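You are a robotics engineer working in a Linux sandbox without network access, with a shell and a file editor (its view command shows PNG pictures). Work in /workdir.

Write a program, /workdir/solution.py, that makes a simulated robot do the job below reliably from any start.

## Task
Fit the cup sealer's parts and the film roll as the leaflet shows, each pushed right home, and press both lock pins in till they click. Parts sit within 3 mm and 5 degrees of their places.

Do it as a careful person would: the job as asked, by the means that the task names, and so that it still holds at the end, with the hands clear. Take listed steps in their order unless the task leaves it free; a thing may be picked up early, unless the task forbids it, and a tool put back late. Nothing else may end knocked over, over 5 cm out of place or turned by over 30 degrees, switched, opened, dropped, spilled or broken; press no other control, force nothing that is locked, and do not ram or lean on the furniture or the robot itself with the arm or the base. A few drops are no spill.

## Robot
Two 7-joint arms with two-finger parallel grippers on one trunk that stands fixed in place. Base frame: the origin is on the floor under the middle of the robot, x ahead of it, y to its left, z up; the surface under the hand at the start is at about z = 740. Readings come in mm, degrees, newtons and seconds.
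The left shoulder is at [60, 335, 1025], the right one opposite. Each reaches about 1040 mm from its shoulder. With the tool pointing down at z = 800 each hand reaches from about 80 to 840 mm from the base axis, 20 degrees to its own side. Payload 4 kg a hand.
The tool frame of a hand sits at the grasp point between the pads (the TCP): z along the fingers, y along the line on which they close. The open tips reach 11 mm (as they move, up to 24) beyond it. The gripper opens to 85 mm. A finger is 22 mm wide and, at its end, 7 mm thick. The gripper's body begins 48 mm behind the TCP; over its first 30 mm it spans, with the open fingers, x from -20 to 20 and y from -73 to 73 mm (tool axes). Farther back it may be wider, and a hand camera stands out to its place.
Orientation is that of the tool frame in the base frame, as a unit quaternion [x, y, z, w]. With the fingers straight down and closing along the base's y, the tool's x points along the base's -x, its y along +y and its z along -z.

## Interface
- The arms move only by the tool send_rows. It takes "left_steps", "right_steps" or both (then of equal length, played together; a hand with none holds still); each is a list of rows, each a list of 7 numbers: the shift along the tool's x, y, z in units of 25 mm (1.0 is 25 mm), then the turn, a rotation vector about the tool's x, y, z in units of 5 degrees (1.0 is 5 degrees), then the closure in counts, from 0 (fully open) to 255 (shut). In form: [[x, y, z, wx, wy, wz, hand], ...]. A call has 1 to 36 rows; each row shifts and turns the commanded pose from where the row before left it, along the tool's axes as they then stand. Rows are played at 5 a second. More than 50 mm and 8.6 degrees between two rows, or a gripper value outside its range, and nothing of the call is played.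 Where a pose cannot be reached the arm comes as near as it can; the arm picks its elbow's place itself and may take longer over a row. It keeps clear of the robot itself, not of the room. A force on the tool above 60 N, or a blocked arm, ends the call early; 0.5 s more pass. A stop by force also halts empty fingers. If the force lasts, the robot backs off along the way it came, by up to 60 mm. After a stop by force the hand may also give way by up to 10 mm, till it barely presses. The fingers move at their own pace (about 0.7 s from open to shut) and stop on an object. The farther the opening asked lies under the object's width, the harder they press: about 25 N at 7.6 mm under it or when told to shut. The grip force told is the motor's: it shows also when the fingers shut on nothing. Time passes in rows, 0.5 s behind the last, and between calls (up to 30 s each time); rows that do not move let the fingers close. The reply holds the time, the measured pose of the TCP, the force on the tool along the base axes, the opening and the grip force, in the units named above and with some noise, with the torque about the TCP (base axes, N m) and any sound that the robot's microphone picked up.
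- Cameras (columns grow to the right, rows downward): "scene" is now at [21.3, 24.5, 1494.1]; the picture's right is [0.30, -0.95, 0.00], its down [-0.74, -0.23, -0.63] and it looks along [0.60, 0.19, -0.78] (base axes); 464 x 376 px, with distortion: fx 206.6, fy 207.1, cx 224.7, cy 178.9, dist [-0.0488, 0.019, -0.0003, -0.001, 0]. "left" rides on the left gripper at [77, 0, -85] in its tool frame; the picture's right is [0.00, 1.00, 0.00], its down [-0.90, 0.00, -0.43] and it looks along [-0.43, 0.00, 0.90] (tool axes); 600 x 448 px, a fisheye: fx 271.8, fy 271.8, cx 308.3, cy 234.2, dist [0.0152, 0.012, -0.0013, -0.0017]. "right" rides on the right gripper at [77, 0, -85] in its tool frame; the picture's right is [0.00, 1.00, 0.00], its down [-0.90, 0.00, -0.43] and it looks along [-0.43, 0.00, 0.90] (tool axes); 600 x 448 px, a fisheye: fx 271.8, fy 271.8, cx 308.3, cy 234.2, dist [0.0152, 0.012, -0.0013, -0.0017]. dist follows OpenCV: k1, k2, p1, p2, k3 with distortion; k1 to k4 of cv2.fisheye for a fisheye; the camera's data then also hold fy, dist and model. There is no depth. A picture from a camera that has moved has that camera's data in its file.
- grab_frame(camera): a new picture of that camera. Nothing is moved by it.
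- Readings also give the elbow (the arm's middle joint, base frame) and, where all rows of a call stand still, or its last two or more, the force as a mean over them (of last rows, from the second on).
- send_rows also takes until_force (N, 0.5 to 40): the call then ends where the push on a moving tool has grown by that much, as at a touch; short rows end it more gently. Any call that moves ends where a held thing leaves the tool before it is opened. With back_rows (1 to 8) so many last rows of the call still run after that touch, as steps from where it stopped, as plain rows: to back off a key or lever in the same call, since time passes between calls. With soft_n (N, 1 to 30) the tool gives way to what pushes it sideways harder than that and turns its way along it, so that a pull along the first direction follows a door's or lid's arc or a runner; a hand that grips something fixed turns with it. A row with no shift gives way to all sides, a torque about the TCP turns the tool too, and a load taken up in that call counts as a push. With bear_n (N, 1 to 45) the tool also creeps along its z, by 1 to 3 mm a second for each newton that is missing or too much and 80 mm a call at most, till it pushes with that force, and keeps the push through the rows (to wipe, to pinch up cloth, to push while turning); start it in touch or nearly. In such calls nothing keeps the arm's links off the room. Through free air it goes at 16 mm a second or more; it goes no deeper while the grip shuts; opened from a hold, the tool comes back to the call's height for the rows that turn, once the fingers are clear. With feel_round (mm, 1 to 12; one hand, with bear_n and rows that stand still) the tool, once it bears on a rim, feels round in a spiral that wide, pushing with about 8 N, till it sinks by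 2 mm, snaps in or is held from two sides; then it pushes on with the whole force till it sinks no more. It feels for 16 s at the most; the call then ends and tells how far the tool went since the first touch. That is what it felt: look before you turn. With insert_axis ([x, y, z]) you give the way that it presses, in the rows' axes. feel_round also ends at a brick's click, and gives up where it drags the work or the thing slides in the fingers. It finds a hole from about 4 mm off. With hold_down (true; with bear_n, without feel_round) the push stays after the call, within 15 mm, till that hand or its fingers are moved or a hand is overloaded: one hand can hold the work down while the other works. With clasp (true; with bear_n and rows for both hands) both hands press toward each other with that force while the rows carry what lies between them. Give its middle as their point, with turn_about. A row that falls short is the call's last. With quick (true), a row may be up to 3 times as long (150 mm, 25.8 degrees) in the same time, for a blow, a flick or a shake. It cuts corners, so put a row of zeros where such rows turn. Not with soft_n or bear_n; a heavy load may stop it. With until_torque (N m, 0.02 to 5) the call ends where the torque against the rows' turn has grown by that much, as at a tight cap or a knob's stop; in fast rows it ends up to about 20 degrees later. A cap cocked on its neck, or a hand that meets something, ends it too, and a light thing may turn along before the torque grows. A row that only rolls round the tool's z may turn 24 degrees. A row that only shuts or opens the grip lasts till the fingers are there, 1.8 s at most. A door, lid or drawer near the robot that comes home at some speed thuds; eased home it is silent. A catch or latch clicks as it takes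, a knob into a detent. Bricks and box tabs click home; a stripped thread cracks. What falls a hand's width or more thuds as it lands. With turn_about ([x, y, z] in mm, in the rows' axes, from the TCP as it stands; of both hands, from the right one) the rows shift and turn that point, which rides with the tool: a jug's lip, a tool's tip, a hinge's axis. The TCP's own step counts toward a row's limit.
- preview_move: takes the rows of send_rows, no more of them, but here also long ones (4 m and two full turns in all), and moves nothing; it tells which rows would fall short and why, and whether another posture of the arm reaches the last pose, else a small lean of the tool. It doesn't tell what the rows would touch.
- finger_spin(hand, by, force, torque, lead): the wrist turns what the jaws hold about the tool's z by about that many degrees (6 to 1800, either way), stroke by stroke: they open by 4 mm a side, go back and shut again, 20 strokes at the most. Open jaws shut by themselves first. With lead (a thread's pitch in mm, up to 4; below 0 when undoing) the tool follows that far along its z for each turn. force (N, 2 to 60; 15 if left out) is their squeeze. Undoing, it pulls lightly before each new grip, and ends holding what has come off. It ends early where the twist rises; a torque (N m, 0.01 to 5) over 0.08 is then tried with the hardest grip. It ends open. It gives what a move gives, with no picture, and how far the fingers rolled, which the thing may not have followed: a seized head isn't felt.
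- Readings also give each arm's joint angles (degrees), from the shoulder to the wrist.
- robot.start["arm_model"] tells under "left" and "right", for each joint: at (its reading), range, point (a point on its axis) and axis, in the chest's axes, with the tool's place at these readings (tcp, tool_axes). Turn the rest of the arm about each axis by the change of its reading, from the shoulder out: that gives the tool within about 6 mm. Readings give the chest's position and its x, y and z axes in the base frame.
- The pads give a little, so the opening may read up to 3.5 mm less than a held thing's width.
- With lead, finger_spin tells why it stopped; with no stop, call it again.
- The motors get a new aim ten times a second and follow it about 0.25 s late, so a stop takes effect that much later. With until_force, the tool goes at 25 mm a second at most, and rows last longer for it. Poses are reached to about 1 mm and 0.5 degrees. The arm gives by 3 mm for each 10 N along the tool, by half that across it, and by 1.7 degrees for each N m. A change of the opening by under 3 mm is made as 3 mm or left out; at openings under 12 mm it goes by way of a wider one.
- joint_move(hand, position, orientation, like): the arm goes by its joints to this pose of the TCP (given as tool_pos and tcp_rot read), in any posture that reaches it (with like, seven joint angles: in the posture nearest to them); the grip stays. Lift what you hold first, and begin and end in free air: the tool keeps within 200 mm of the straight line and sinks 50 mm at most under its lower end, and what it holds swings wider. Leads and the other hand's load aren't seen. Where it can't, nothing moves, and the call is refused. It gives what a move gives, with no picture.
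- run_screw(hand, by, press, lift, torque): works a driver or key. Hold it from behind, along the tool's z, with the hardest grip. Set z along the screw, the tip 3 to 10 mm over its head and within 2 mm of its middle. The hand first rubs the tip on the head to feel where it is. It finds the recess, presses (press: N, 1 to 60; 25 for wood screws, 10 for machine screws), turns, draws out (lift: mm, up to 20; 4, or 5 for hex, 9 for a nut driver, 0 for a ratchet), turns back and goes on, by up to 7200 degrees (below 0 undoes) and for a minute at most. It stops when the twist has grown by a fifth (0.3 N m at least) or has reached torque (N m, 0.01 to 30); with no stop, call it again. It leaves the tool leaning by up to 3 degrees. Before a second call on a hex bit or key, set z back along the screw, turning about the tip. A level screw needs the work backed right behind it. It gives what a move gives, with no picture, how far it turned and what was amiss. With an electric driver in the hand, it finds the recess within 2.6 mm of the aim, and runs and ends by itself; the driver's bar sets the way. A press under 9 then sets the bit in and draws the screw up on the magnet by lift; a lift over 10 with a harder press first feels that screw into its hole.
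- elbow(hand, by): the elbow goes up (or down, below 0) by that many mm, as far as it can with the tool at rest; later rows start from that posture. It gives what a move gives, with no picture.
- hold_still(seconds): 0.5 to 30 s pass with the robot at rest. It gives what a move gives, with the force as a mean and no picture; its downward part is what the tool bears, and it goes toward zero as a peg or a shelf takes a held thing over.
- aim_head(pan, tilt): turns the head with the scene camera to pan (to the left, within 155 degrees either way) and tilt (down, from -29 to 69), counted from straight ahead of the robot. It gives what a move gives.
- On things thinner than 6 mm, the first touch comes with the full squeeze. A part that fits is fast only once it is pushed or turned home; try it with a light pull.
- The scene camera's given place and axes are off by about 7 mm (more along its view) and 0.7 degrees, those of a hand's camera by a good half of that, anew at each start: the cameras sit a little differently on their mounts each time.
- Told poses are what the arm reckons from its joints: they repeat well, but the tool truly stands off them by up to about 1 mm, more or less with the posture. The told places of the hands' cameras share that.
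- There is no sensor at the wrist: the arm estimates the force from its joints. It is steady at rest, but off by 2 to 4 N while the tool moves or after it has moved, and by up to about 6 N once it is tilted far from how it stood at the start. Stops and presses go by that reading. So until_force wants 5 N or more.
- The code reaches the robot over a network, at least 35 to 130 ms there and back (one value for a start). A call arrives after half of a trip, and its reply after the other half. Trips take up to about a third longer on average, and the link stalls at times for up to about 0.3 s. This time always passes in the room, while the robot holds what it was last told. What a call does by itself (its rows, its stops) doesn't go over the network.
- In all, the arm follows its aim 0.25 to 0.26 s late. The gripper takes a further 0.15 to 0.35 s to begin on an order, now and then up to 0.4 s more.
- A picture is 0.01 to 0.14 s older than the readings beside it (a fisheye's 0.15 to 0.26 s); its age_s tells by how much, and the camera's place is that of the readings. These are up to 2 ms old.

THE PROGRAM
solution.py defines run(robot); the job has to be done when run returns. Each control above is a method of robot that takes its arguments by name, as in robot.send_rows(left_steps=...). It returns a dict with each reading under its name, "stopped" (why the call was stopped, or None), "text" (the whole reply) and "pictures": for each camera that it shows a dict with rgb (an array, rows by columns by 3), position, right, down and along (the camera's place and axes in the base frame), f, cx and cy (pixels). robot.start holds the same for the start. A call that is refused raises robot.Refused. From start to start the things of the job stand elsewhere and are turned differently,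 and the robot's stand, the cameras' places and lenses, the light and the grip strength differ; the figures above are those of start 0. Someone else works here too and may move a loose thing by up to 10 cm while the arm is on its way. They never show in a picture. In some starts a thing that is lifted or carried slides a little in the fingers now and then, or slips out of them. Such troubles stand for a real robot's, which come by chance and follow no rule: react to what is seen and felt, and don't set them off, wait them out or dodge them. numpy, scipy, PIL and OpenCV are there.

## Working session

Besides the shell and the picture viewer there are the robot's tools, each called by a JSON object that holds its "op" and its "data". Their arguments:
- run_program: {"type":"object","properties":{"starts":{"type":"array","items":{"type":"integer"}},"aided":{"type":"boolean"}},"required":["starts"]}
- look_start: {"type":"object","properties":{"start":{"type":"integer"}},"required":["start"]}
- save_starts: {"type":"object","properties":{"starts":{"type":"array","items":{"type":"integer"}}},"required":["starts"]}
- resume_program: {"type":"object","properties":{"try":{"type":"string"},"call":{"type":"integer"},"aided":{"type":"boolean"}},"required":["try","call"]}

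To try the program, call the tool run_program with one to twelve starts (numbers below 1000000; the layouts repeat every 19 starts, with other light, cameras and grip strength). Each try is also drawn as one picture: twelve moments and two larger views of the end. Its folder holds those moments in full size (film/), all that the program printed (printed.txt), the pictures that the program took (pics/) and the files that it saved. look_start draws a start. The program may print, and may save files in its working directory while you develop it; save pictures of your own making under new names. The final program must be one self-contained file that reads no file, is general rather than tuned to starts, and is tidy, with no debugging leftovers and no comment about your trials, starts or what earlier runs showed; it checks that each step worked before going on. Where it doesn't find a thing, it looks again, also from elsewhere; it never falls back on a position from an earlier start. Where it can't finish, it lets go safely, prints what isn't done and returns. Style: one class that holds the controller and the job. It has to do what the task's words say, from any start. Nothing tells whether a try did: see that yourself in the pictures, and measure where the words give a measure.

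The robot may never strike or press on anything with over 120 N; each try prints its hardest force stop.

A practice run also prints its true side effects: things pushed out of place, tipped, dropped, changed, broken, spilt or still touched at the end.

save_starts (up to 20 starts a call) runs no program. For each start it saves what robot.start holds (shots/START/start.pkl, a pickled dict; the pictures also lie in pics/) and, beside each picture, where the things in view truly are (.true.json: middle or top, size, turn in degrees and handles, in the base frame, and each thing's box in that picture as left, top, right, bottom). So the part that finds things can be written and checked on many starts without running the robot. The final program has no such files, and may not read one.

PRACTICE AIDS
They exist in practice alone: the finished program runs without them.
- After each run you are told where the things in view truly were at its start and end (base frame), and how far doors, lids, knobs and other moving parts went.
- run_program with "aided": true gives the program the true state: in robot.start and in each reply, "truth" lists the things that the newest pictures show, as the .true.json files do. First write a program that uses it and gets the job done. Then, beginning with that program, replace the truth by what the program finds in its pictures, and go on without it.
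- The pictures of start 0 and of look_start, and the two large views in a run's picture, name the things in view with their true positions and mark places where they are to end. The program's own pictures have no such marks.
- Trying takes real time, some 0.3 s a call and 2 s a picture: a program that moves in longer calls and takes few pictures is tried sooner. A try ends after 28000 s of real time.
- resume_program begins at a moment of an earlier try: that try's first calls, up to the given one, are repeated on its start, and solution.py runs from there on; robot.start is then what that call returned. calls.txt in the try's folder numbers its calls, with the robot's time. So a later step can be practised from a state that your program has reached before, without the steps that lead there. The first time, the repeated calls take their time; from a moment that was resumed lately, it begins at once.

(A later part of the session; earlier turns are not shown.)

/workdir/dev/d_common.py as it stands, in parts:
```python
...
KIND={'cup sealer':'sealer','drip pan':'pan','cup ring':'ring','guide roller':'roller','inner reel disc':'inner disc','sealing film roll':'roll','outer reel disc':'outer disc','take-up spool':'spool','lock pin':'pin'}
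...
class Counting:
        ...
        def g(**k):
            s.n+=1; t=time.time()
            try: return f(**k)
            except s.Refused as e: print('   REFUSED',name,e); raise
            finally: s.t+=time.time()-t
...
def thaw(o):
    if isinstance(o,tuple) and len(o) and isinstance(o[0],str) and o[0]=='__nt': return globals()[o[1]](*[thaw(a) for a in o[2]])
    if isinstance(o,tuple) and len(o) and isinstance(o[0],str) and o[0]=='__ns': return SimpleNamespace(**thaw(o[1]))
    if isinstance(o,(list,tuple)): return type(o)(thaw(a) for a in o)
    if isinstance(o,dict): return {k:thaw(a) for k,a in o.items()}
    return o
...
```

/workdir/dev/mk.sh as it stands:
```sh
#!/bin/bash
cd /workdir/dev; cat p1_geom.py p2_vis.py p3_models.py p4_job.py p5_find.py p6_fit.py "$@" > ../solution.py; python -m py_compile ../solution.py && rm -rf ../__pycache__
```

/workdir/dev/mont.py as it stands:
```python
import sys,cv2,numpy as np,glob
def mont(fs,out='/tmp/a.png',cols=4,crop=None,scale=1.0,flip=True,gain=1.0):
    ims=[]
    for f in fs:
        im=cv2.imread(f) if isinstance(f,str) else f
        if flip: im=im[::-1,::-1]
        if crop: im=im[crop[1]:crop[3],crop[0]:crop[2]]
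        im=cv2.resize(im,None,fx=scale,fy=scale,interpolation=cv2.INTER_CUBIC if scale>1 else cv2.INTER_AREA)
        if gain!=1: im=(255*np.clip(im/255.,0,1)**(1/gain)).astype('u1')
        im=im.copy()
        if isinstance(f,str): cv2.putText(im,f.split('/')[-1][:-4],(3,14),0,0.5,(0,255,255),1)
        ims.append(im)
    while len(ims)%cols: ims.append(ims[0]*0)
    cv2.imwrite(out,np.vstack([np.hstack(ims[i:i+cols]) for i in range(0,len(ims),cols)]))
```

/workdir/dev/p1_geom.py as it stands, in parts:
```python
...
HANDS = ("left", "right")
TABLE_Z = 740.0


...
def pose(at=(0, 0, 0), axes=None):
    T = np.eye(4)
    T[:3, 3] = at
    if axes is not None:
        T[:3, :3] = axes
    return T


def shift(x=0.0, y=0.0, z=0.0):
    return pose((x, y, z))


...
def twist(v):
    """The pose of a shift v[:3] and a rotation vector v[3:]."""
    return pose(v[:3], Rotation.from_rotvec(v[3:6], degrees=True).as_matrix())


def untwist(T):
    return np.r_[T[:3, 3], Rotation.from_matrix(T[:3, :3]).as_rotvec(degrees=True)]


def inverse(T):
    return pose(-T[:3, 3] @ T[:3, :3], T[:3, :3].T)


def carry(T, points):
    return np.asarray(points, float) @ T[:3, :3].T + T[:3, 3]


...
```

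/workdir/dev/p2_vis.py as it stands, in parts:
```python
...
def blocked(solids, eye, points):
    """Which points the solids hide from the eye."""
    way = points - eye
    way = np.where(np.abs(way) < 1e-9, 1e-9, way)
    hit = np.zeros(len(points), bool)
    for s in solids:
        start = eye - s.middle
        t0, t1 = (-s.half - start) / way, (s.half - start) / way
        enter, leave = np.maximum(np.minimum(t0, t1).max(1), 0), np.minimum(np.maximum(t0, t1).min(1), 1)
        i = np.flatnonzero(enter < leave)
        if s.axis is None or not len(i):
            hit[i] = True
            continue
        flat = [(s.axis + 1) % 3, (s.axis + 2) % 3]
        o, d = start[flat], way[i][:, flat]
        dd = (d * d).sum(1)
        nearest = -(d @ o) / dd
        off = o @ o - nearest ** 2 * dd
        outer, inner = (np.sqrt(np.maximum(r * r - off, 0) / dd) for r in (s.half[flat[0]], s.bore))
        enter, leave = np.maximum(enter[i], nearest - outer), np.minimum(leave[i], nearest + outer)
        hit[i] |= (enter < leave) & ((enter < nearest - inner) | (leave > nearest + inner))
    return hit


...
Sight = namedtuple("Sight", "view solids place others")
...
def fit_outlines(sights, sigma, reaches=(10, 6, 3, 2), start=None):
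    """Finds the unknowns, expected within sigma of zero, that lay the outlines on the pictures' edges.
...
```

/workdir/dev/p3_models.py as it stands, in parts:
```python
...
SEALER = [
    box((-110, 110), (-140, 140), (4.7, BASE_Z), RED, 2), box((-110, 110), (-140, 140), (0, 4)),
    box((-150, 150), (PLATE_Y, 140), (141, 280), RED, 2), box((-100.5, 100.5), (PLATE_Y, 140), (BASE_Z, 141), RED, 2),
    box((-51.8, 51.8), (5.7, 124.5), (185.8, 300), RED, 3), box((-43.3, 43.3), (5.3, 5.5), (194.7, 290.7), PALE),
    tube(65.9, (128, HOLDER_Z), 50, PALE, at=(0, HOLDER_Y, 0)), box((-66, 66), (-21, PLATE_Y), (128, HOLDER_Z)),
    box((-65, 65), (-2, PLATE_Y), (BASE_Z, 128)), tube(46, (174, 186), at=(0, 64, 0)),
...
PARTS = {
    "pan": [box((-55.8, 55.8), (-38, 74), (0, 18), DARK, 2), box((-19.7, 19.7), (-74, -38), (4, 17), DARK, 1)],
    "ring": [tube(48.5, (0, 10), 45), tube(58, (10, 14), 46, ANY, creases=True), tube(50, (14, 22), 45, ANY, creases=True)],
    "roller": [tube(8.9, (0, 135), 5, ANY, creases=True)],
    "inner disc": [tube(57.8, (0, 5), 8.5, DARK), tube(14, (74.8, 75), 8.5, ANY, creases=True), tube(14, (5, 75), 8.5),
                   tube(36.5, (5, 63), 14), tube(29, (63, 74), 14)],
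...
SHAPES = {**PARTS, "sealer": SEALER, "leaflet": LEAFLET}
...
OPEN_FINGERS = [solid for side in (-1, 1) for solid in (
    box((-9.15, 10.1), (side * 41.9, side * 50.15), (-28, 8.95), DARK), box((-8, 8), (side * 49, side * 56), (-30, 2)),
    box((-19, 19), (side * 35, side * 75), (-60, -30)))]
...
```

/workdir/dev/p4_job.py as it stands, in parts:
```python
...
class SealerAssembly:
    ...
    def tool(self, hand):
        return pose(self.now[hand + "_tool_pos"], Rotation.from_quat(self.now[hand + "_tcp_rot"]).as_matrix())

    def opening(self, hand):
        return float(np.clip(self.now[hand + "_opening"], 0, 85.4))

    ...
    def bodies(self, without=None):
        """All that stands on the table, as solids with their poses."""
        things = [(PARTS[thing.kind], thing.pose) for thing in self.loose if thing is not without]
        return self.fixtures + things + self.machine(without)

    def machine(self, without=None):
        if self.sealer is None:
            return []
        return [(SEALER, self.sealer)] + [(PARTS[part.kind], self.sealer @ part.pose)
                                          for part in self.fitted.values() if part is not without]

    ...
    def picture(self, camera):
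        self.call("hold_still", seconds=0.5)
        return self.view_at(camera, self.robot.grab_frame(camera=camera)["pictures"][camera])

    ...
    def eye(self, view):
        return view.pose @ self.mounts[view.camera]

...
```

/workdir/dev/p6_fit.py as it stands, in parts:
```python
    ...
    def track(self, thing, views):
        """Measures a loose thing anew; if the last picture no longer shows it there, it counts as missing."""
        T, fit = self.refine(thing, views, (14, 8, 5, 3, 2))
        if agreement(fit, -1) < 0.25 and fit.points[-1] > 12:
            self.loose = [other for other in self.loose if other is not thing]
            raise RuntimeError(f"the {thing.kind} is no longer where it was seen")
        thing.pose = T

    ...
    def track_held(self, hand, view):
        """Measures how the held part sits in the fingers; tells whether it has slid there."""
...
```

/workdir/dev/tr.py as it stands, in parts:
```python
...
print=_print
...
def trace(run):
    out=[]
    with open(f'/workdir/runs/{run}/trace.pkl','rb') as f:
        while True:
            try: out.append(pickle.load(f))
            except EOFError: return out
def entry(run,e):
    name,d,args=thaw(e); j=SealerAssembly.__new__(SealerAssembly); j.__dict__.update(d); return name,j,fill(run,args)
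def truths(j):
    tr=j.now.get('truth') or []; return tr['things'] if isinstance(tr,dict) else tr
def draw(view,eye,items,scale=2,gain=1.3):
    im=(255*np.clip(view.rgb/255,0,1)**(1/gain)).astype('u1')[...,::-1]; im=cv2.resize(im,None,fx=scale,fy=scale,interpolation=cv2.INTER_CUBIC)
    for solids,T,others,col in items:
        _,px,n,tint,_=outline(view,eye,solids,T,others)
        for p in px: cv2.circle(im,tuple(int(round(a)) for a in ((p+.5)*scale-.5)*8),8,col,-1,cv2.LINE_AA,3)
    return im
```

View /tmp/a.png

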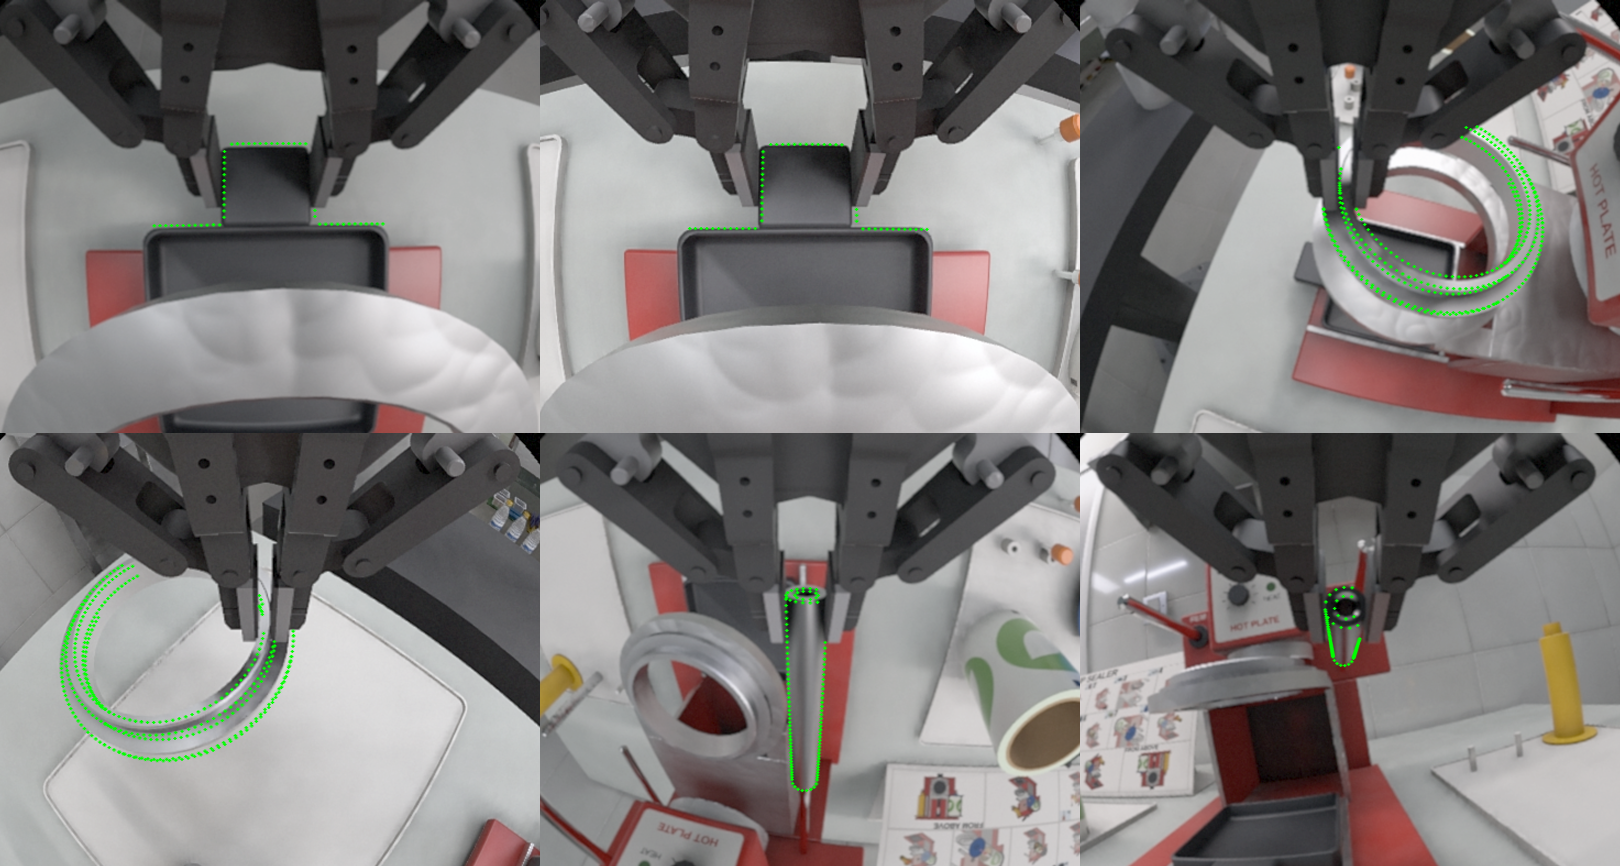

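```bash
cd /workdir/runs;  f(){ sed -e 's/STOP stopped in row \([0-9]*\).*changed by.*/STOP r\1/' -e 's/  */ /g' $1 | cut -c1-150; }; f 010_start1/log.txt | grep -v -e mounts -e track -e held | sed -n 14,75p
```

```text
[143 411s] sealer [ 0.03 -0.2 -0.09 -0. -0.01 0.03] 0.73/189
[143 411s] shortfall drip pan None 0:11/67 4:10/69 13:16/74 21:5/77 27:3/78
[143 411s] DONE drip pan
[143 411s] SAVED 1 real 1370s robot 355s
[143 411s] PLAN cup ring right cost 56 tilt 0 w 6.4 cam dn n=10 1.5s
[168 447s] grip right 6.5 38.4
[177 460s] sealer [ 2.37 1.05 0.7 -0.02 0.02 0.05] 0.67/394
[183 466s] sealer [-0.1 0.29 0.59 -0.04 -0.03 -0.02] 0.66/824
[189 472s] sealer [ 0.02 0.12 0.58 -0. -0.01 -0.04] 0.72/801
[193 475s] slide cup ring short 0 home [-40.3 -96.1 168.3] F0 [-0.3 -1.7 -1.1]
[194 477s] send r 13.9mm {'until_f': 6} F [ 0.5 -0.1 -0.7] at [-40. -96. 171.4] o 6.5 
[195 479s] send r 9.1mm {'until_f': 8} F [ 0.5 -1.5 0.3] at [-40.3 -95.7 168.5] o 6.5 STOP r8
[195 479s] slid: left 3.1 felt True
[200 484s] sealer [ 0.01 -0.09 0.37 -0.01 0.01 0.02] 0.72/354
[200 484s] shortfall cup ring 0.1 0:286/497 8:235/520 8:234/520
[200 484s] DONE cup ring
[200 484s] SAVED 2 real 1471s robot 452s
[200 484s] PLAN left guide roller right cost 51 tilt 20 w 17.7 cam up n=16 1.5s
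[222 511s] grip right 18.0 38.2
[232 528s] sealer [ 0.08 -0.47 0.1 0.02 0.01 0.06] 0.58/456 [ 0.06 -0.64 0.1 0.02 0.01 0.1 ] 0.58/456
[238 534s] sealer [ 0.09 -0.2 0.05 0.02 0.01 0.03] 0.59/944 [ 0.09 -0.22 0.05 0.02 0.01 0.05] 0.59/944
[242 538s] slide left guide roller short 0 home [-83.1 -13.5 160.6] F0 [ 0.4 -0.6 -1.8]
[243 540s] send r 14.7mm {'until_f': 6} F [ 0.7 1.1 -0.8] at [ -83.4 -152.3 160.8] o 18.0 
[244 546s] send r 132.8mm {'until_f': 8} F [ 3.4 -1.5 -4.2] at [-83.1 -20.1 160.5] o 18.0 
[245 548s] send r 12.5mm {'until_f': 8} F [ 2.5 -1. -2.4] at [-83.2 -15.6 160.3] o 18.0 STOP r8
[245 548s] slid: left 6.5 felt True
[250 555s] sealer [-0.13 0.01 0.02 0.02 -0. -0. ] 0.61/488
[250 555s] shortfall left guide roller 21.6 -0:34/56 5:36/58 14:35/59 22:39/61 27:37/61 35:36/63
[250 555s] PUSH left guide roller 21.6
[254 561s] sealer [ 0.28 -0.35 0.05 0.01 0.01 0.03] 0.44/446 [-0.14 -0.64 -0.24 0.02 0.02 -0.13] 0.49/450
[259 568s] send r 25.3mm {'until_f': 8} F [ 0.5 -1.7 -0.8] at [-80.5 -41.1 152.3] o 12.8 
[260 570s] send r 11.5mm {'until_f': 8} F [ 0.8 -2.2 -0.1] at [-81. -35.5 152.3] o 12.8 STOP r9
[262 573s] pushed ('right', np.True_)
[264 574s] sealer [-0.16 -0.02 -0.23 0.01 0. -0.02] 0.48/445 [-0.42 -0.12 -0.34 0.01 0.01 -0.15] 0.50/446
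[264 574s] shortfall left guide roller -0.6 -1:65/74 8:60/76 15:56/72 25:57/71 27:57/68 36:54/66
[264 574s] DONE left guide roller
[264 574s] SAVED 3 real 1586s robot 560s
[264 574s] PLAN right guide roller right cost 81 tilt 40 w 17.7 cam up n=7 1.5s
[288 608s] grip right 18.0 39.0
[297 624s] sealer [-0.38 -0.02 0.4 0.01 0.02 -0.08] 0.86/217
[303 630s] sealer [-0.09 0.1 0.45 0.02 0.02 -0.05] 0.86/456
[307 633s] slide right guide roller short 40 home [ 82.4 -12.9 165.8] F0 [ 1.5 -0.3 -0.5]
[308 636s] send r 14.2mm {'until_f': 6} F [ 0.9 -1.7 -0.7] at [ 82.6 -158.2 165.7] o 18.0 STOP r7
[309 637s] send r 6.3mm {'until_f': 6} F [ 0.9 -0.8 -0.4] at [ 82.3 -158.2 165.4] o 18.0 STOP r5
[310 654s] send r 0.0mm {'bear_n': 8, 'feel_ro': 4} F [ 0.2 -10.5 0.2] at [ 82.5 -156.7 165.6] o 17.2 {'the right tool went since the first touch': [1
[311 658s] send r 103.8mm {'until_f': 8} F [ 0.8 -0.4 -1.2] at [ 87.4 -79.3 163.8] o 17.2 STOP r17
[312 660s] send r 26.4mm {'until_f': 8} F [ 2.6 1.7 -3.3] at [ 88.4 -70.2 162.8] o 17.2 STOP r4
[313 661s] send r 17.3mm {'until_f': 8} F [ 2.1 0. -2.6] at [ 88.5 -67.9 163.2] o 17.2 STOP r3
[313 661s] slid: left 55.0 felt False
[314 663s] send r 0.0mm {} F [3.8 1.6 0.2] at [ 87.8 -67.5 164.4] o 25.7 {'heard': 'thud'}
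[318 668s] sealer [-0.45 -0.05 -0.02 -0. -0. 0.03] 0.12/289 [10.83 8.52 0.29 0.01 0.01 5.01] 0.73/258
[318 668s] shortfall right guide roller None 0:14/53 7:15/54 14:16/56 22:15/56 28:19/57 35:18/56
[318 668s] PUSH right guide roller 55.0
[322 674s] sealer [ 0.27 -0.2 0.21 0.01 0.01 0.02] 0.87/259
[327 682s] send r 58.7mm {'until_f': 8} F [ 0.2 -0.1 -0.2] at [ 77.9 -39.5 165.1] o 12.4 
[328 685s] send r 11.3mm {'until_f': 8} F [1.4 0.5 0.2] at [ 78.2 -28.4 165.3] o 12.4 
[330 688s] pushed ('right', False)
[332 689s] sealer [-0.28 0.04 0.11 0.01 0.02 0.01] 0.87/262
[332 689s] shortfall right guide roller None -0:2/38 7:2/39 14:2/39 21:4/41 28:3/41 35:3/40
[332 689s] PUSH right guide roller 55.0
[336 693s] sealer [ 0.16 -0.14 0.17 0.01 0.02 -0.01] 0.86/260
[341 701s] send r 59.2mm {'until_f': 8} F [ 1.2 -0.6 -1.1] at [ 79.1 -39.7 164.7] o 12.4 
```

```bash
cd /workdir/runs; grep -n -A0 -E "^\[(29[2-9]|30[0-3]|310) " 010_start1/log.txt | cut -c1-330; cat > /tmp/t.py <<'EOF'
exec(open('/workdir/dev/tr.py').read())
ims=[]
run='010_start1'; T=trace(run); g=thaw(T[52])[1]['held']
for i in (53,55):
    n,j,(h,v)=entry(run,T[i]); held=j.held[h]; j.track_held(h,v)
    P=j.tool(h)@g[h].gripped; Q=j.tool(h)@held.pose
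    print(carry(inverse(j.sealer)@P,[(0,0,0),(0,0,135)]),carry(inverse(j.sealer)@Q,[(0,0,0),(0,0,135)]),[(t['centre'],t['tilt'],t['yaw']) for t in truths(j) if t['name'] in('guide roller','cup sealer')],untwist(j.sealer))
    ims.append(draw(v,j.eye(v),[(PARTS[held.kind],Q,j.machine(),(0,255,0)),(SEALER,j.sealer,[(PARTS[held.kind],Q)],(255,255,0))],4,1.6)[600:1300,900:1600])
mont(ims,cols=2)
EOF
export OMP_NUM_THREADS=1 OPENBLAS_NUM_THREADS=1; python /tmp/t.py
```

```text
89:[292 613s]   held [ 0.   -0.01 -0.   -0.    0.   -0.  ] 0.38/28 | loose [ 0.19 -0.06  0.05  0.01 -2.86  0.01] 0.66/104 SLID
90:[297 624s]   held [-0.58 -0.02 -0.55  0.01 -0.15  0.01] 0.86/105 | loose [ 0.51 -0.13 -1.89  0.03 -0.06  0.03] 0.85/108 
91:[297 624s]   sealer [-0.38 -0.02  0.4   0.01  0.02 -0.08] 0.86/217
92:[303 630s]   held [-0.62  0.07 -0.6  -0.01 -0.19 -0.01] 0.87/106 | loose [ 0.54  0.08 -2.02 -0.   -0.02 -0.  ] 0.88/109 
93:[303 630s]   sealer [-0.09  0.1   0.45  0.02  0.02 -0.05] 0.86/456
--
97:[310 654s]     send r 0.0mm {'bear_n': 8, 'feel_ro': 4} F [  0.2 -10.5   0.2] at [  82.5 -156.7  165.6] o 17.2  {'the right tool went since the first touch': [1.5, -0.5, 0.2]}
[[  82.5  -55.4  148.7]
 [  82.1 -190.2  156.1]] [[  82.6  -55.2  156.1]
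 [  82.2 -190.2  156.4]] [([477.0, -2.0, 938.0], 0, -94.0), ([540.0, 75.0, 895.0], 90, 86.0), ([348.0, -76.0, 892.0], 87, 89.0)] [477.2  -1.7 740.4   0.    0.  -93.8]
[[  81.4  -27.   149.6]
 [  82.1 -161.9  156.4]] [[  81.4  -27.   157.2]
 [  82.1 -162.   156.8]] [([477.0, -2.0, 938.0], 0, -94.0), ([540.0, 75.0, 895.0], 90, 86.0), ([376.0, -77.0, 893.0], 87, 89.0)] [477.2  -1.3 740.4   0.    0.  -93.9]
```

View /tmp/a.png

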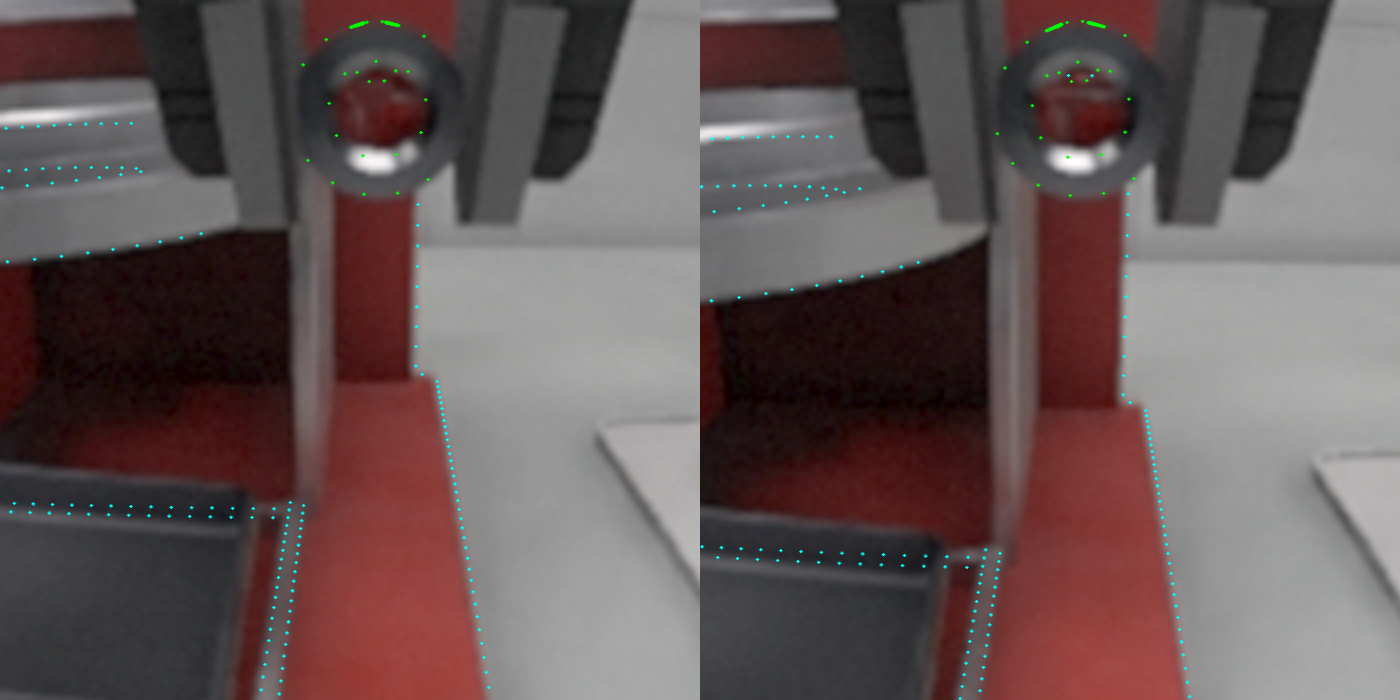

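```bash
cd /workdir/dev
python - <<'EOF'
import re
p=open('p2_vis.py').read()
p=p.replace("""        start = eye - s.middle
        t0, t1 = (-s.half - start) / way, (s.half - start) / way
""","""        start, half = eye - s.middle, s.half - 0.3 * s.blunt
        t0, t1 = (-half - start) / way, (half - start) / way
""")
open('p2_vis.py','w').write(p)
p=open('p1_geom.py').read()
p=p.replace("TABLE_Z = 740.0\n","TABLE_Z, TRAY_FLOOR = 740.0, 6.0\n")
open('p1_geom.py','w').write(p)
EOF
cat > /tmp/t.py <<'EOF'
exec(open('/workdir/dev/tr.py').read())
# third track of each pick: error against truth, with level hypotheses
def refine(j,thing,views,reaches,z,sz):
    at=thing.pose[:3,3].copy(); at[2]=z
    def place(x): return pose(at)@twist(x)@pose(axes=thing.pose[:3,:3])
    sights=[Sight(v,SHAPES[thing.kind],lambda x,v=v:(j.eye(v),place(x)),j.bodies(thing)) for v in views]
    f=fit_outlines(sights,(8,8,sz,.1,.1,6 if thing.kind=='pan' else .01),reaches); return place(f.x),f
for run in sorted(glob.glob('/workdir/runs/010*')):
    run=run.split('/')[-1]; T=trace(run); k=0
    for i,e in enumerate(T[:90]):
        if e[0]!='track': continue
        if run[-1]=='9' and i>27: break
        n,j,(thing,views)=entry(run,e)
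        thing=min([t for t in j.loose if t.kind==thing.kind],key=lambda t:np.linalg.norm(t.pose-thing.pose))
        if len(views)<2 or T[i+1][0]=='track': continue
        t=min([t for t in truths(j) if KIND.get(t['name'])==thing.kind],key=lambda t:np.linalg.norm(t['centre']-thing.pose[:3,3]))
        s=f'{run[4:]} {thing.kind:10s}'
        for z,sz in ((746,.05),(740,.05),(746,2.5)):
            P,f=refine(j,thing,views,(14,8,5,3,2),z,sz); s+=f' | {(P[:3,3]-(*t["centre"][:2],t["foot_top_z"][0]))} {f.hits.sum()}/{f.points.sum()}'
        print(s)
EOF
export OMP_NUM_THREADS=1 OPENBLAS_NUM_THREADS=1; python /tmp/t.py
```

```text
start1 pan        | [0.6 3.6 0. ] 188/356 | [ 0.3  2.1 -6. ] 102/342 | [-0.3  3.   1.7] 296/362
start1 ring       | [ 0.6 -0.9  0. ] 548/849 | [ 1.2  0.9 -6. ] 332/831 | [ 0.7 -1.1  1. ] 564/852
start1 roller     | [0.7 0.5 0. ] 180/197 | [ 0.7  0.6 -6. ] 160/193 | [0.9 0.5 1.5] 179/198
start1 roller     | [0.6 0.5 0. ] 30/58 | [ 0.3  0.4 -6. ] 24/58 | [0.6 0.5 0.3] 28/58
start11 pan        | [-0.1 -0.2  0. ] 179/340 | [ 0.4  1.1 -6. ] 94/332 | [-1.  -0.8  1.8] 272/349
start2 pan        | [ 0.4 -0.4  0. ] 196/300 | [-0.  -0.9 -6. ] 107/291 | [ 0.1 -1.   1.7] 265/302
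start2 ring       | [-0.7  0.   0. ] 524/804 | [ 0.1  2.2 -6. ] 350/802 | [-0.8 -0.   0.3] 519/803
start2 roller     | [-0.5 -0.   0. ] 147/219 | [ 1.4  2.6 -6. ] 118/211 | [-0.   0.6 -1.9] 149/219
start2 roller     | [ 0.5 -0.4  0. ] 99/185 | [ 0.2  0.4 -6. ] 96/181 | [ 0.5 -0.5  0.7] 97/187
start2 inner disc | [2.2 0.2 0. ] 202/219 | [ 3.2 -1.2 -6. ] 70/212 | [1.8 0.4 1.5] 210/226
start2 roll       | [ 1.7 -0.1  0. ] 437/477 | [ 1.5  0.2 -6. ] 210/467 | [1.6 0.4 1.3] 466/480
start3 pan        | [3.3 0.5 0. ] 178/244 | [12.3  1.7 -6. ] 49/236 | [ 1.5 -0.3  0.8] 175/246
start5 pan        | [-0.9 -0.7 -0. ] 195/301 | [-1.3 -2.4 -6. ] 101/294 | [-1.2 -1.8  2.2] 274/311
start5 ring       | [-0.5 -2.4  0. ] 535/843 | [ 0.2 -4.1 -6. ] 337/829 | [-0.4 -2.2  1. ] 527/843
start6 pan        | [-56.4  -4.6   0. ] 43/239 | [-68.4  -2.7  -6. ] 31/274 | [-56.7  -4.6   0.2] 44/239
start6 pan        | [1.2 0.5 0. ] 158/254 | [10.3  2.3 -6. ] 58/245 | [1.  0.6 0.1] 156/254
start9 pan        | [ 0.4 -0.3 -0. ] 191/244 | [-0. -3. -6.] 85/235 | [ 0.4 -0.2  0.1] 192/244
```

```bash
cd /workdir/runs; for s in 1 5; do grep -E "mounts 1[1-9]|track pan|PLAN drip" 010_start$s/log.txt | cut -c1-150; grep -E "sealer \[" 010_start$s/log.txt | head -4 | cut -c1-100; done; cat > /tmp/t.py <<'EOF'
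exec(open('/workdir/dev/tr.py').read())
ims=[]
for run in ('010_start1','010_start5'):
  T=trace(run)
  for i in (12,14):
    n,j,(thing,views)=entry(run,T[i]); thing=min([t for t in j.loose if t.kind==thing.kind],key=lambda t:np.linalg.norm(t.pose-thing.pose))
    print([(t['centre'],t['yaw']) for t in truths(j) if t['name'] in('drip pan','cup sealer')],untwist(j.sealer))
    j.track(thing,views); v=views[-1]; print(untwist(thing.pose))
    ims.append(draw(v,j.eye(v),[(PARTS['pan'],thing.pose,[],(0,255,0))],2,1.6)[150:800,250:1000])
    h=v.camera
    v2=v._replace(balls=v.balls[:0]); 
mont(ims,cols=2)
EOF
export OMP_NUM_THREADS=1 OPENBLAS_NUM_THREADS=1; python /tmp/t.py
```

```text
[88 311s] mounts 16 0.71 [477.53  -1.48 740.44 -93.91] [ 3.23  1.76  0.28 -0.13  0.09 -0.05] [ 1.12 -0.96  6.74 -0.01  0.08 -0.43] [0.71 0.73 0.71 0.6
[88 311s] PLAN drip pan left cost 79 tilt 18 w 40 cam up n=2 0.5s
[95 352s]   track pan [-0.26  2.95  4.14  0.02 -0.05  0.24] at [ 348.23 -240.02  748.89] [87] [88]
[101 360s]   track pan [-0.22 -0.13 -0.57 -0.09  0.03 -0.06] at [ 348.01 -240.15  748.32] [87 99] [ 88 117]
[107 365s]   track pan [-0.15  0.05 -0.22 -0.09 -0.03 -0.09] at [ 347.86 -240.11  748.1 ] [101  45] [117  62]
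[119 379s]   sealer [-1.03 -0.86  0.69 -0.01 -0.01  0.03] 0.76/195
[125 389s]   sealer [-1.25  0.32  0.38 -0.05 -0.02 -0.  ] 0.73/382
[131 394s]   sealer [ 0.04  0.1   0.49 -0.01 -0.01 -0.03] 0.52/311 [ 0.37  0.1   0.49 -0.01 -0.   -0
[143 411s]   sealer [ 0.03 -0.2  -0.09 -0.   -0.01  0.03] 0.73/189
[90 306s] mounts 16 0.76 [477.28  52.96 741.94 -88.14] [ 2.09  3.38 -1.34 -0.18  0.37 -0.05] [ 0.28 -0.56 -0.64 -0.07 -0.17 -0.13] [0.77 0.78 0.74 0.7
[90 306s] PLAN drip pan left cost 76 tilt 25 w 40 cam up n=2 1.2s
[97 347s]   track pan [-0.89 -0.85  2.01  0.01 -0.05  0.2 ] at [ 347.13 -194.63  750.57] [85] [86]
[103 353s]   track pan [-0.26  0.   -1.46  0.02 -0.08 -0.12] at [ 346.87 -194.62  749.11] [86 96] [ 86 110]
[109 358s]   track pan [-0.12 -0.18 -0.75 -0.16  0.29 -0.02] at [ 346.76 -194.81  748.36] [ 97 112] [110 135]
[121 371s]   sealer [ 0.87 -0.03 -0.16  0.01 -0.    0.1 ] 0.85/171
[127 380s]   sealer [ 0.4  -0.14  0.03  0.05  0.    0.05] 0.78/373
[134 389s]   sealer [ 0.1  -0.29  0.27  0.   -0.   -0.02] 0.86/205
[140 399s]   sealer [ 0.11  0.07  0.12  0.04  0.04 -0.  ] 0.77/456
[([477.0, -2.0, 938.0], -94.0), ([348.0, -243.0, 755.0], -90.0)] [477.5  -1.5 740.4   0.    0.  -93.9]
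[ 347.8 -239.9  747.9    0.1    0.2  -89.7]
[([477.0, -2.0, 938.0], -94.0), ([348.0, -243.0, 755.0], -90.0)] [477.5  -1.5 740.4   0.    0.  -93.9]
[ 347.7 -240.   747.8   -0.1    0.2  -89.9]
[([478.0, 54.0, 938.0], -88.0), ([348.0, -193.0, 755.0], -90.0)] [477.3  53.  741.9   0.   -0.  -88.1]
[ 346.1 -194.6  750.3    0.     0.1  -89.8]
[([478.0, 54.0, 938.0], -88.0), ([348.0, -193.0, 755.0], -90.0)] [477.3  53.  741.9   0.   -0.  -88.1]
[ 346.8 -194.8  748.3   -0.1    0.   -89.9]
```

View /tmp/a.png

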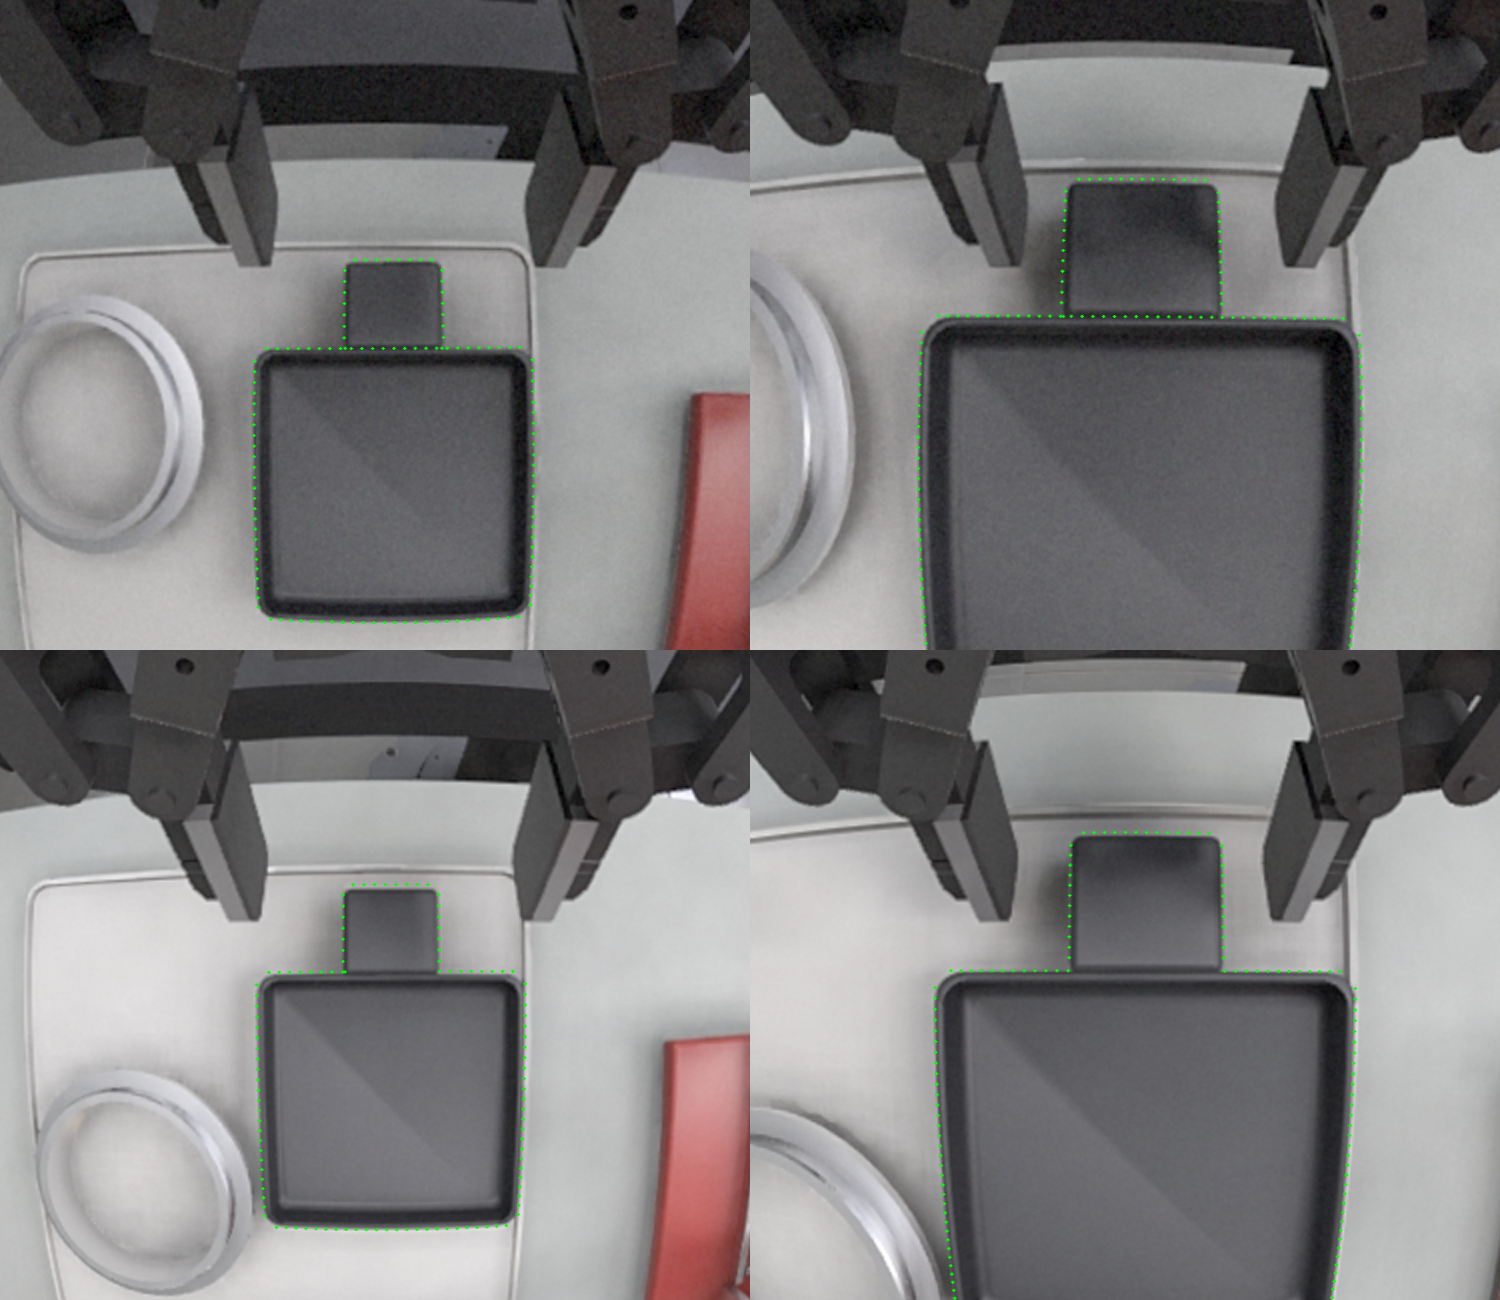

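```bash
cat > /tmp/t.py <<'EOF'
exec(open('/workdir/dev/tr.py').read())
ims=[]
for run in ('010_start1','010_start5'):
    T=trace(run)
    k=[i for i,e in enumerate(T) if e[0]=='fit_mounts'][-1]
    n,j,(views,S)=entry(run,T[k]); n,j2,(thing,vs)=entry(run,T[14])
    print(run,{h:untwist(j2.mounts[h]).round(2) for h in HANDS},untwist(j.told_mounts['left']),untwist(inverse(j2.tool('left'))@vs[-1].pose),j2.opening('left'))
    for h in HANDS:
        v=[v for v in views if v.camera==h][2]; v=v._replace(balls=v.balls[:0])
        ims.append(draw(v,j.told_mounts[h]@j2.mounts[h],[(OPEN_FINGERS,pose(),[],(0,255,0))],2.5,1.8)[550:950,380:1180])
mont(ims,cols=2)
EOF
export OMP_NUM_THREADS=1 OPENBLAS_NUM_THREADS=1; python /tmp/t.py; cd /workdir/dev; python -c "
import pickle,numpy as np
np.set_printoptions(precision=2,suppress=True)
d=pickle.load(open('ba1.pkl','rb')); print(type(d), d.keys() if hasattr(d,'keys') else len(d)); print(str(d)[:900])"
```

```text
010_start1 {'left': array([ 3.2,  1.8,  0.3, -0.1,  0.1, -0.1]), 'right': array([ 1.1, -1. ,  6.7, -0. ,  0.1, -0.4])} [ 76.9   1.2 -85.2 -20.  -19.9  88.4] [ 76.9  -1.4 -85.2 -20.1 -20.   88.2] 60.4
010_start5 {'left': array([ 2.1,  3.4, -1.3, -0.2,  0.4, -0.1]), 'right': array([ 0.3, -0.6, -0.6, -0.1, -0.2, -0.1])} [ 77.5  -1.1 -85.4 -20.  -20.   88.4] [ 76.6   1.  -85.8 -19.9 -19.9  88.5] 60.5
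<class 'dict'> dict_keys(['../runs/003_start1/pics/000_left.png', '../runs/003_start1/pics/000_right.png', '../runs/003_start1/pics/003_left.png', '../runs/003_start1/pics/007_left.png', '../runs/003_start1/pics/010_left.png', '../runs/003_start1/pics/014_left.png', '../runs/003_start1/pics/017_left.png', '../runs/003_start1/pics/021_left.png', '../runs/003_start1/pics/024_left.png', '../runs/003_start1/pics/028_left.png', '../runs/003_start1/pics/031_left.png', '../runs/003_start1/pics/035_left.png', '../runs/003_start1/pics/038_left.png', '../runs/003_start1/pics/042_left.png', '../runs/003_start1/pics/048_left.png', '../runs/003_start1/pics/052_left.png', '../runs/003_start1/pics/055_left.png', '../runs/003_start1/pics/059_left.png', '../runs/003_start1/pics/065_right.png', '../runs/003_start1/pics/069_right.png', '../runs/003_start1/pics/072_right.png', '../runs/005_start1/pics/008_left.png', '../runs/005_start1/pics/013_left.png', '../runs/005_start1/pics/018_left.png', '../runs/005_start1/pics/023_left.png', '../runs/005_start1/pics/027_left.png', '../runs/005_start1/pics/031_left.png', '../runs/005_start1/pics/034_left.png', '../runs/005_start1/pics/039_left.png', '../runs/005_start1/pics/045_left.png', '../runs/005_start1/pics/052_left.png', '../runs/005_start1/pics/058_left.png', '../runs/005_start1/pics/063_left.png', '../runs/005_start1/pics/070_left.png', '../runs/005_start1/pics/078_left.png', '../runs/005_start1/pics/081_left.png', '../runs/005_start1/pics/086_right.png', '../runs/005_start1/pics/091_right.png', '../runs/005_start1/pics/095_right.png', '../runs/005_start1/pics/100_right.png', '../runs/005_start1/pics/103_right.png', '../runs/005_start1/pics/107_right.png', '../runs/005_start1/pics/110_right.png', '../runs/005_start1/pics/119_right.png', '../runs/005_start1/pics/123_right.png',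 '../runs/005_start1/pics/130_right.png', '../runs/005_start1/pics/135_right.png', '../runs/005_start1/pics/139_right.png', '../runs/005_start1/pics/145_right.png', '../runs/005_start1/pics/153_right.png', '../runs/005_start1/pics/157_right.png', '../runs/004_start1/pics/005_left.png', '../runs/004_start1/pics/008_left.png', '../runs/004_start1/pics/012_left.png', '../runs/004_start1/pics/016_left.png', '../runs/004_start1/pics/020_left.png', '../runs/004_start1/pics/023_left.png', '../runs/004_start1/pics/040_left.png', '../runs/004_start1/pics/044_left.png', '../runs/004_start1/pics/047_left.png', '../runs/004_start1/pics/054_right.png', '../runs/004_start1/pics/057_right.png', '../runs/004_start1/pics/061_right.png', '../runs/004_start1/pics/064_right.png', '../runs/004_start1/pics/069_right.png', '../runs/004_start1/pics/074_right.png', '../runs/004_start1/pics/078_right.png', '../runs/004_start1/pics/083_right.png', '../runs/004_start1/pics/086_right.png', '../runs/004_start1/pics/091_right.png', '../runs/004_start1/pics/095_right.png', '../runs/004_start1/pics/098_right.png', '../runs/004_start1/pics/102_right.png'])
{'../runs/003_start1/pics/000_left.png': (array([ 288.28,  103.79, 1267.29]), array([[-0.  ,  0.9 ,  0.43],
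       [ 1.  ,  0.  , -0.  ],
       [-0.  ,  0.43, -0.9 ]])), '../runs/003_start1/pics/000_right.png': (array([ 319.25, -236.57, 1219.69]), array([[-0.01,  0.9 ,  0.43],
       [ 1.  ,  0.01,  0.  ],
       [-0.  ,  0.43, -0.9 ]])), '../runs/003_start1/pics/003_left.png': (array([ 578.93,  246.12, 1015.46]), array([[ 0.  ,  0.36,  0.93],
       [ 1.  , -0.  , -0.  ],
       [ 0.  ,  0.93, -0.36]])), '../runs/003_start1/pics/007_left.png': (array([ 578.6 ,  340.49, 1016.1 ]), array([[ 0.  ,  0.36,  0.93],
       [ 1.  , -0.  , -0.  ],
       [ 0.  ,  0.93, -0.36]])), '../runs/003_start1/pics/010_left.png': (array([ 579.04,  435.56, 1015.88]), array([[-0.  ,  0.37,  0.93],
       [ 1.  ,  0.  ,  0.  ],
       [-0.  ,  0.93, -0.37]])), '../runs/003_start1/pics/014_left.png': (array([
```

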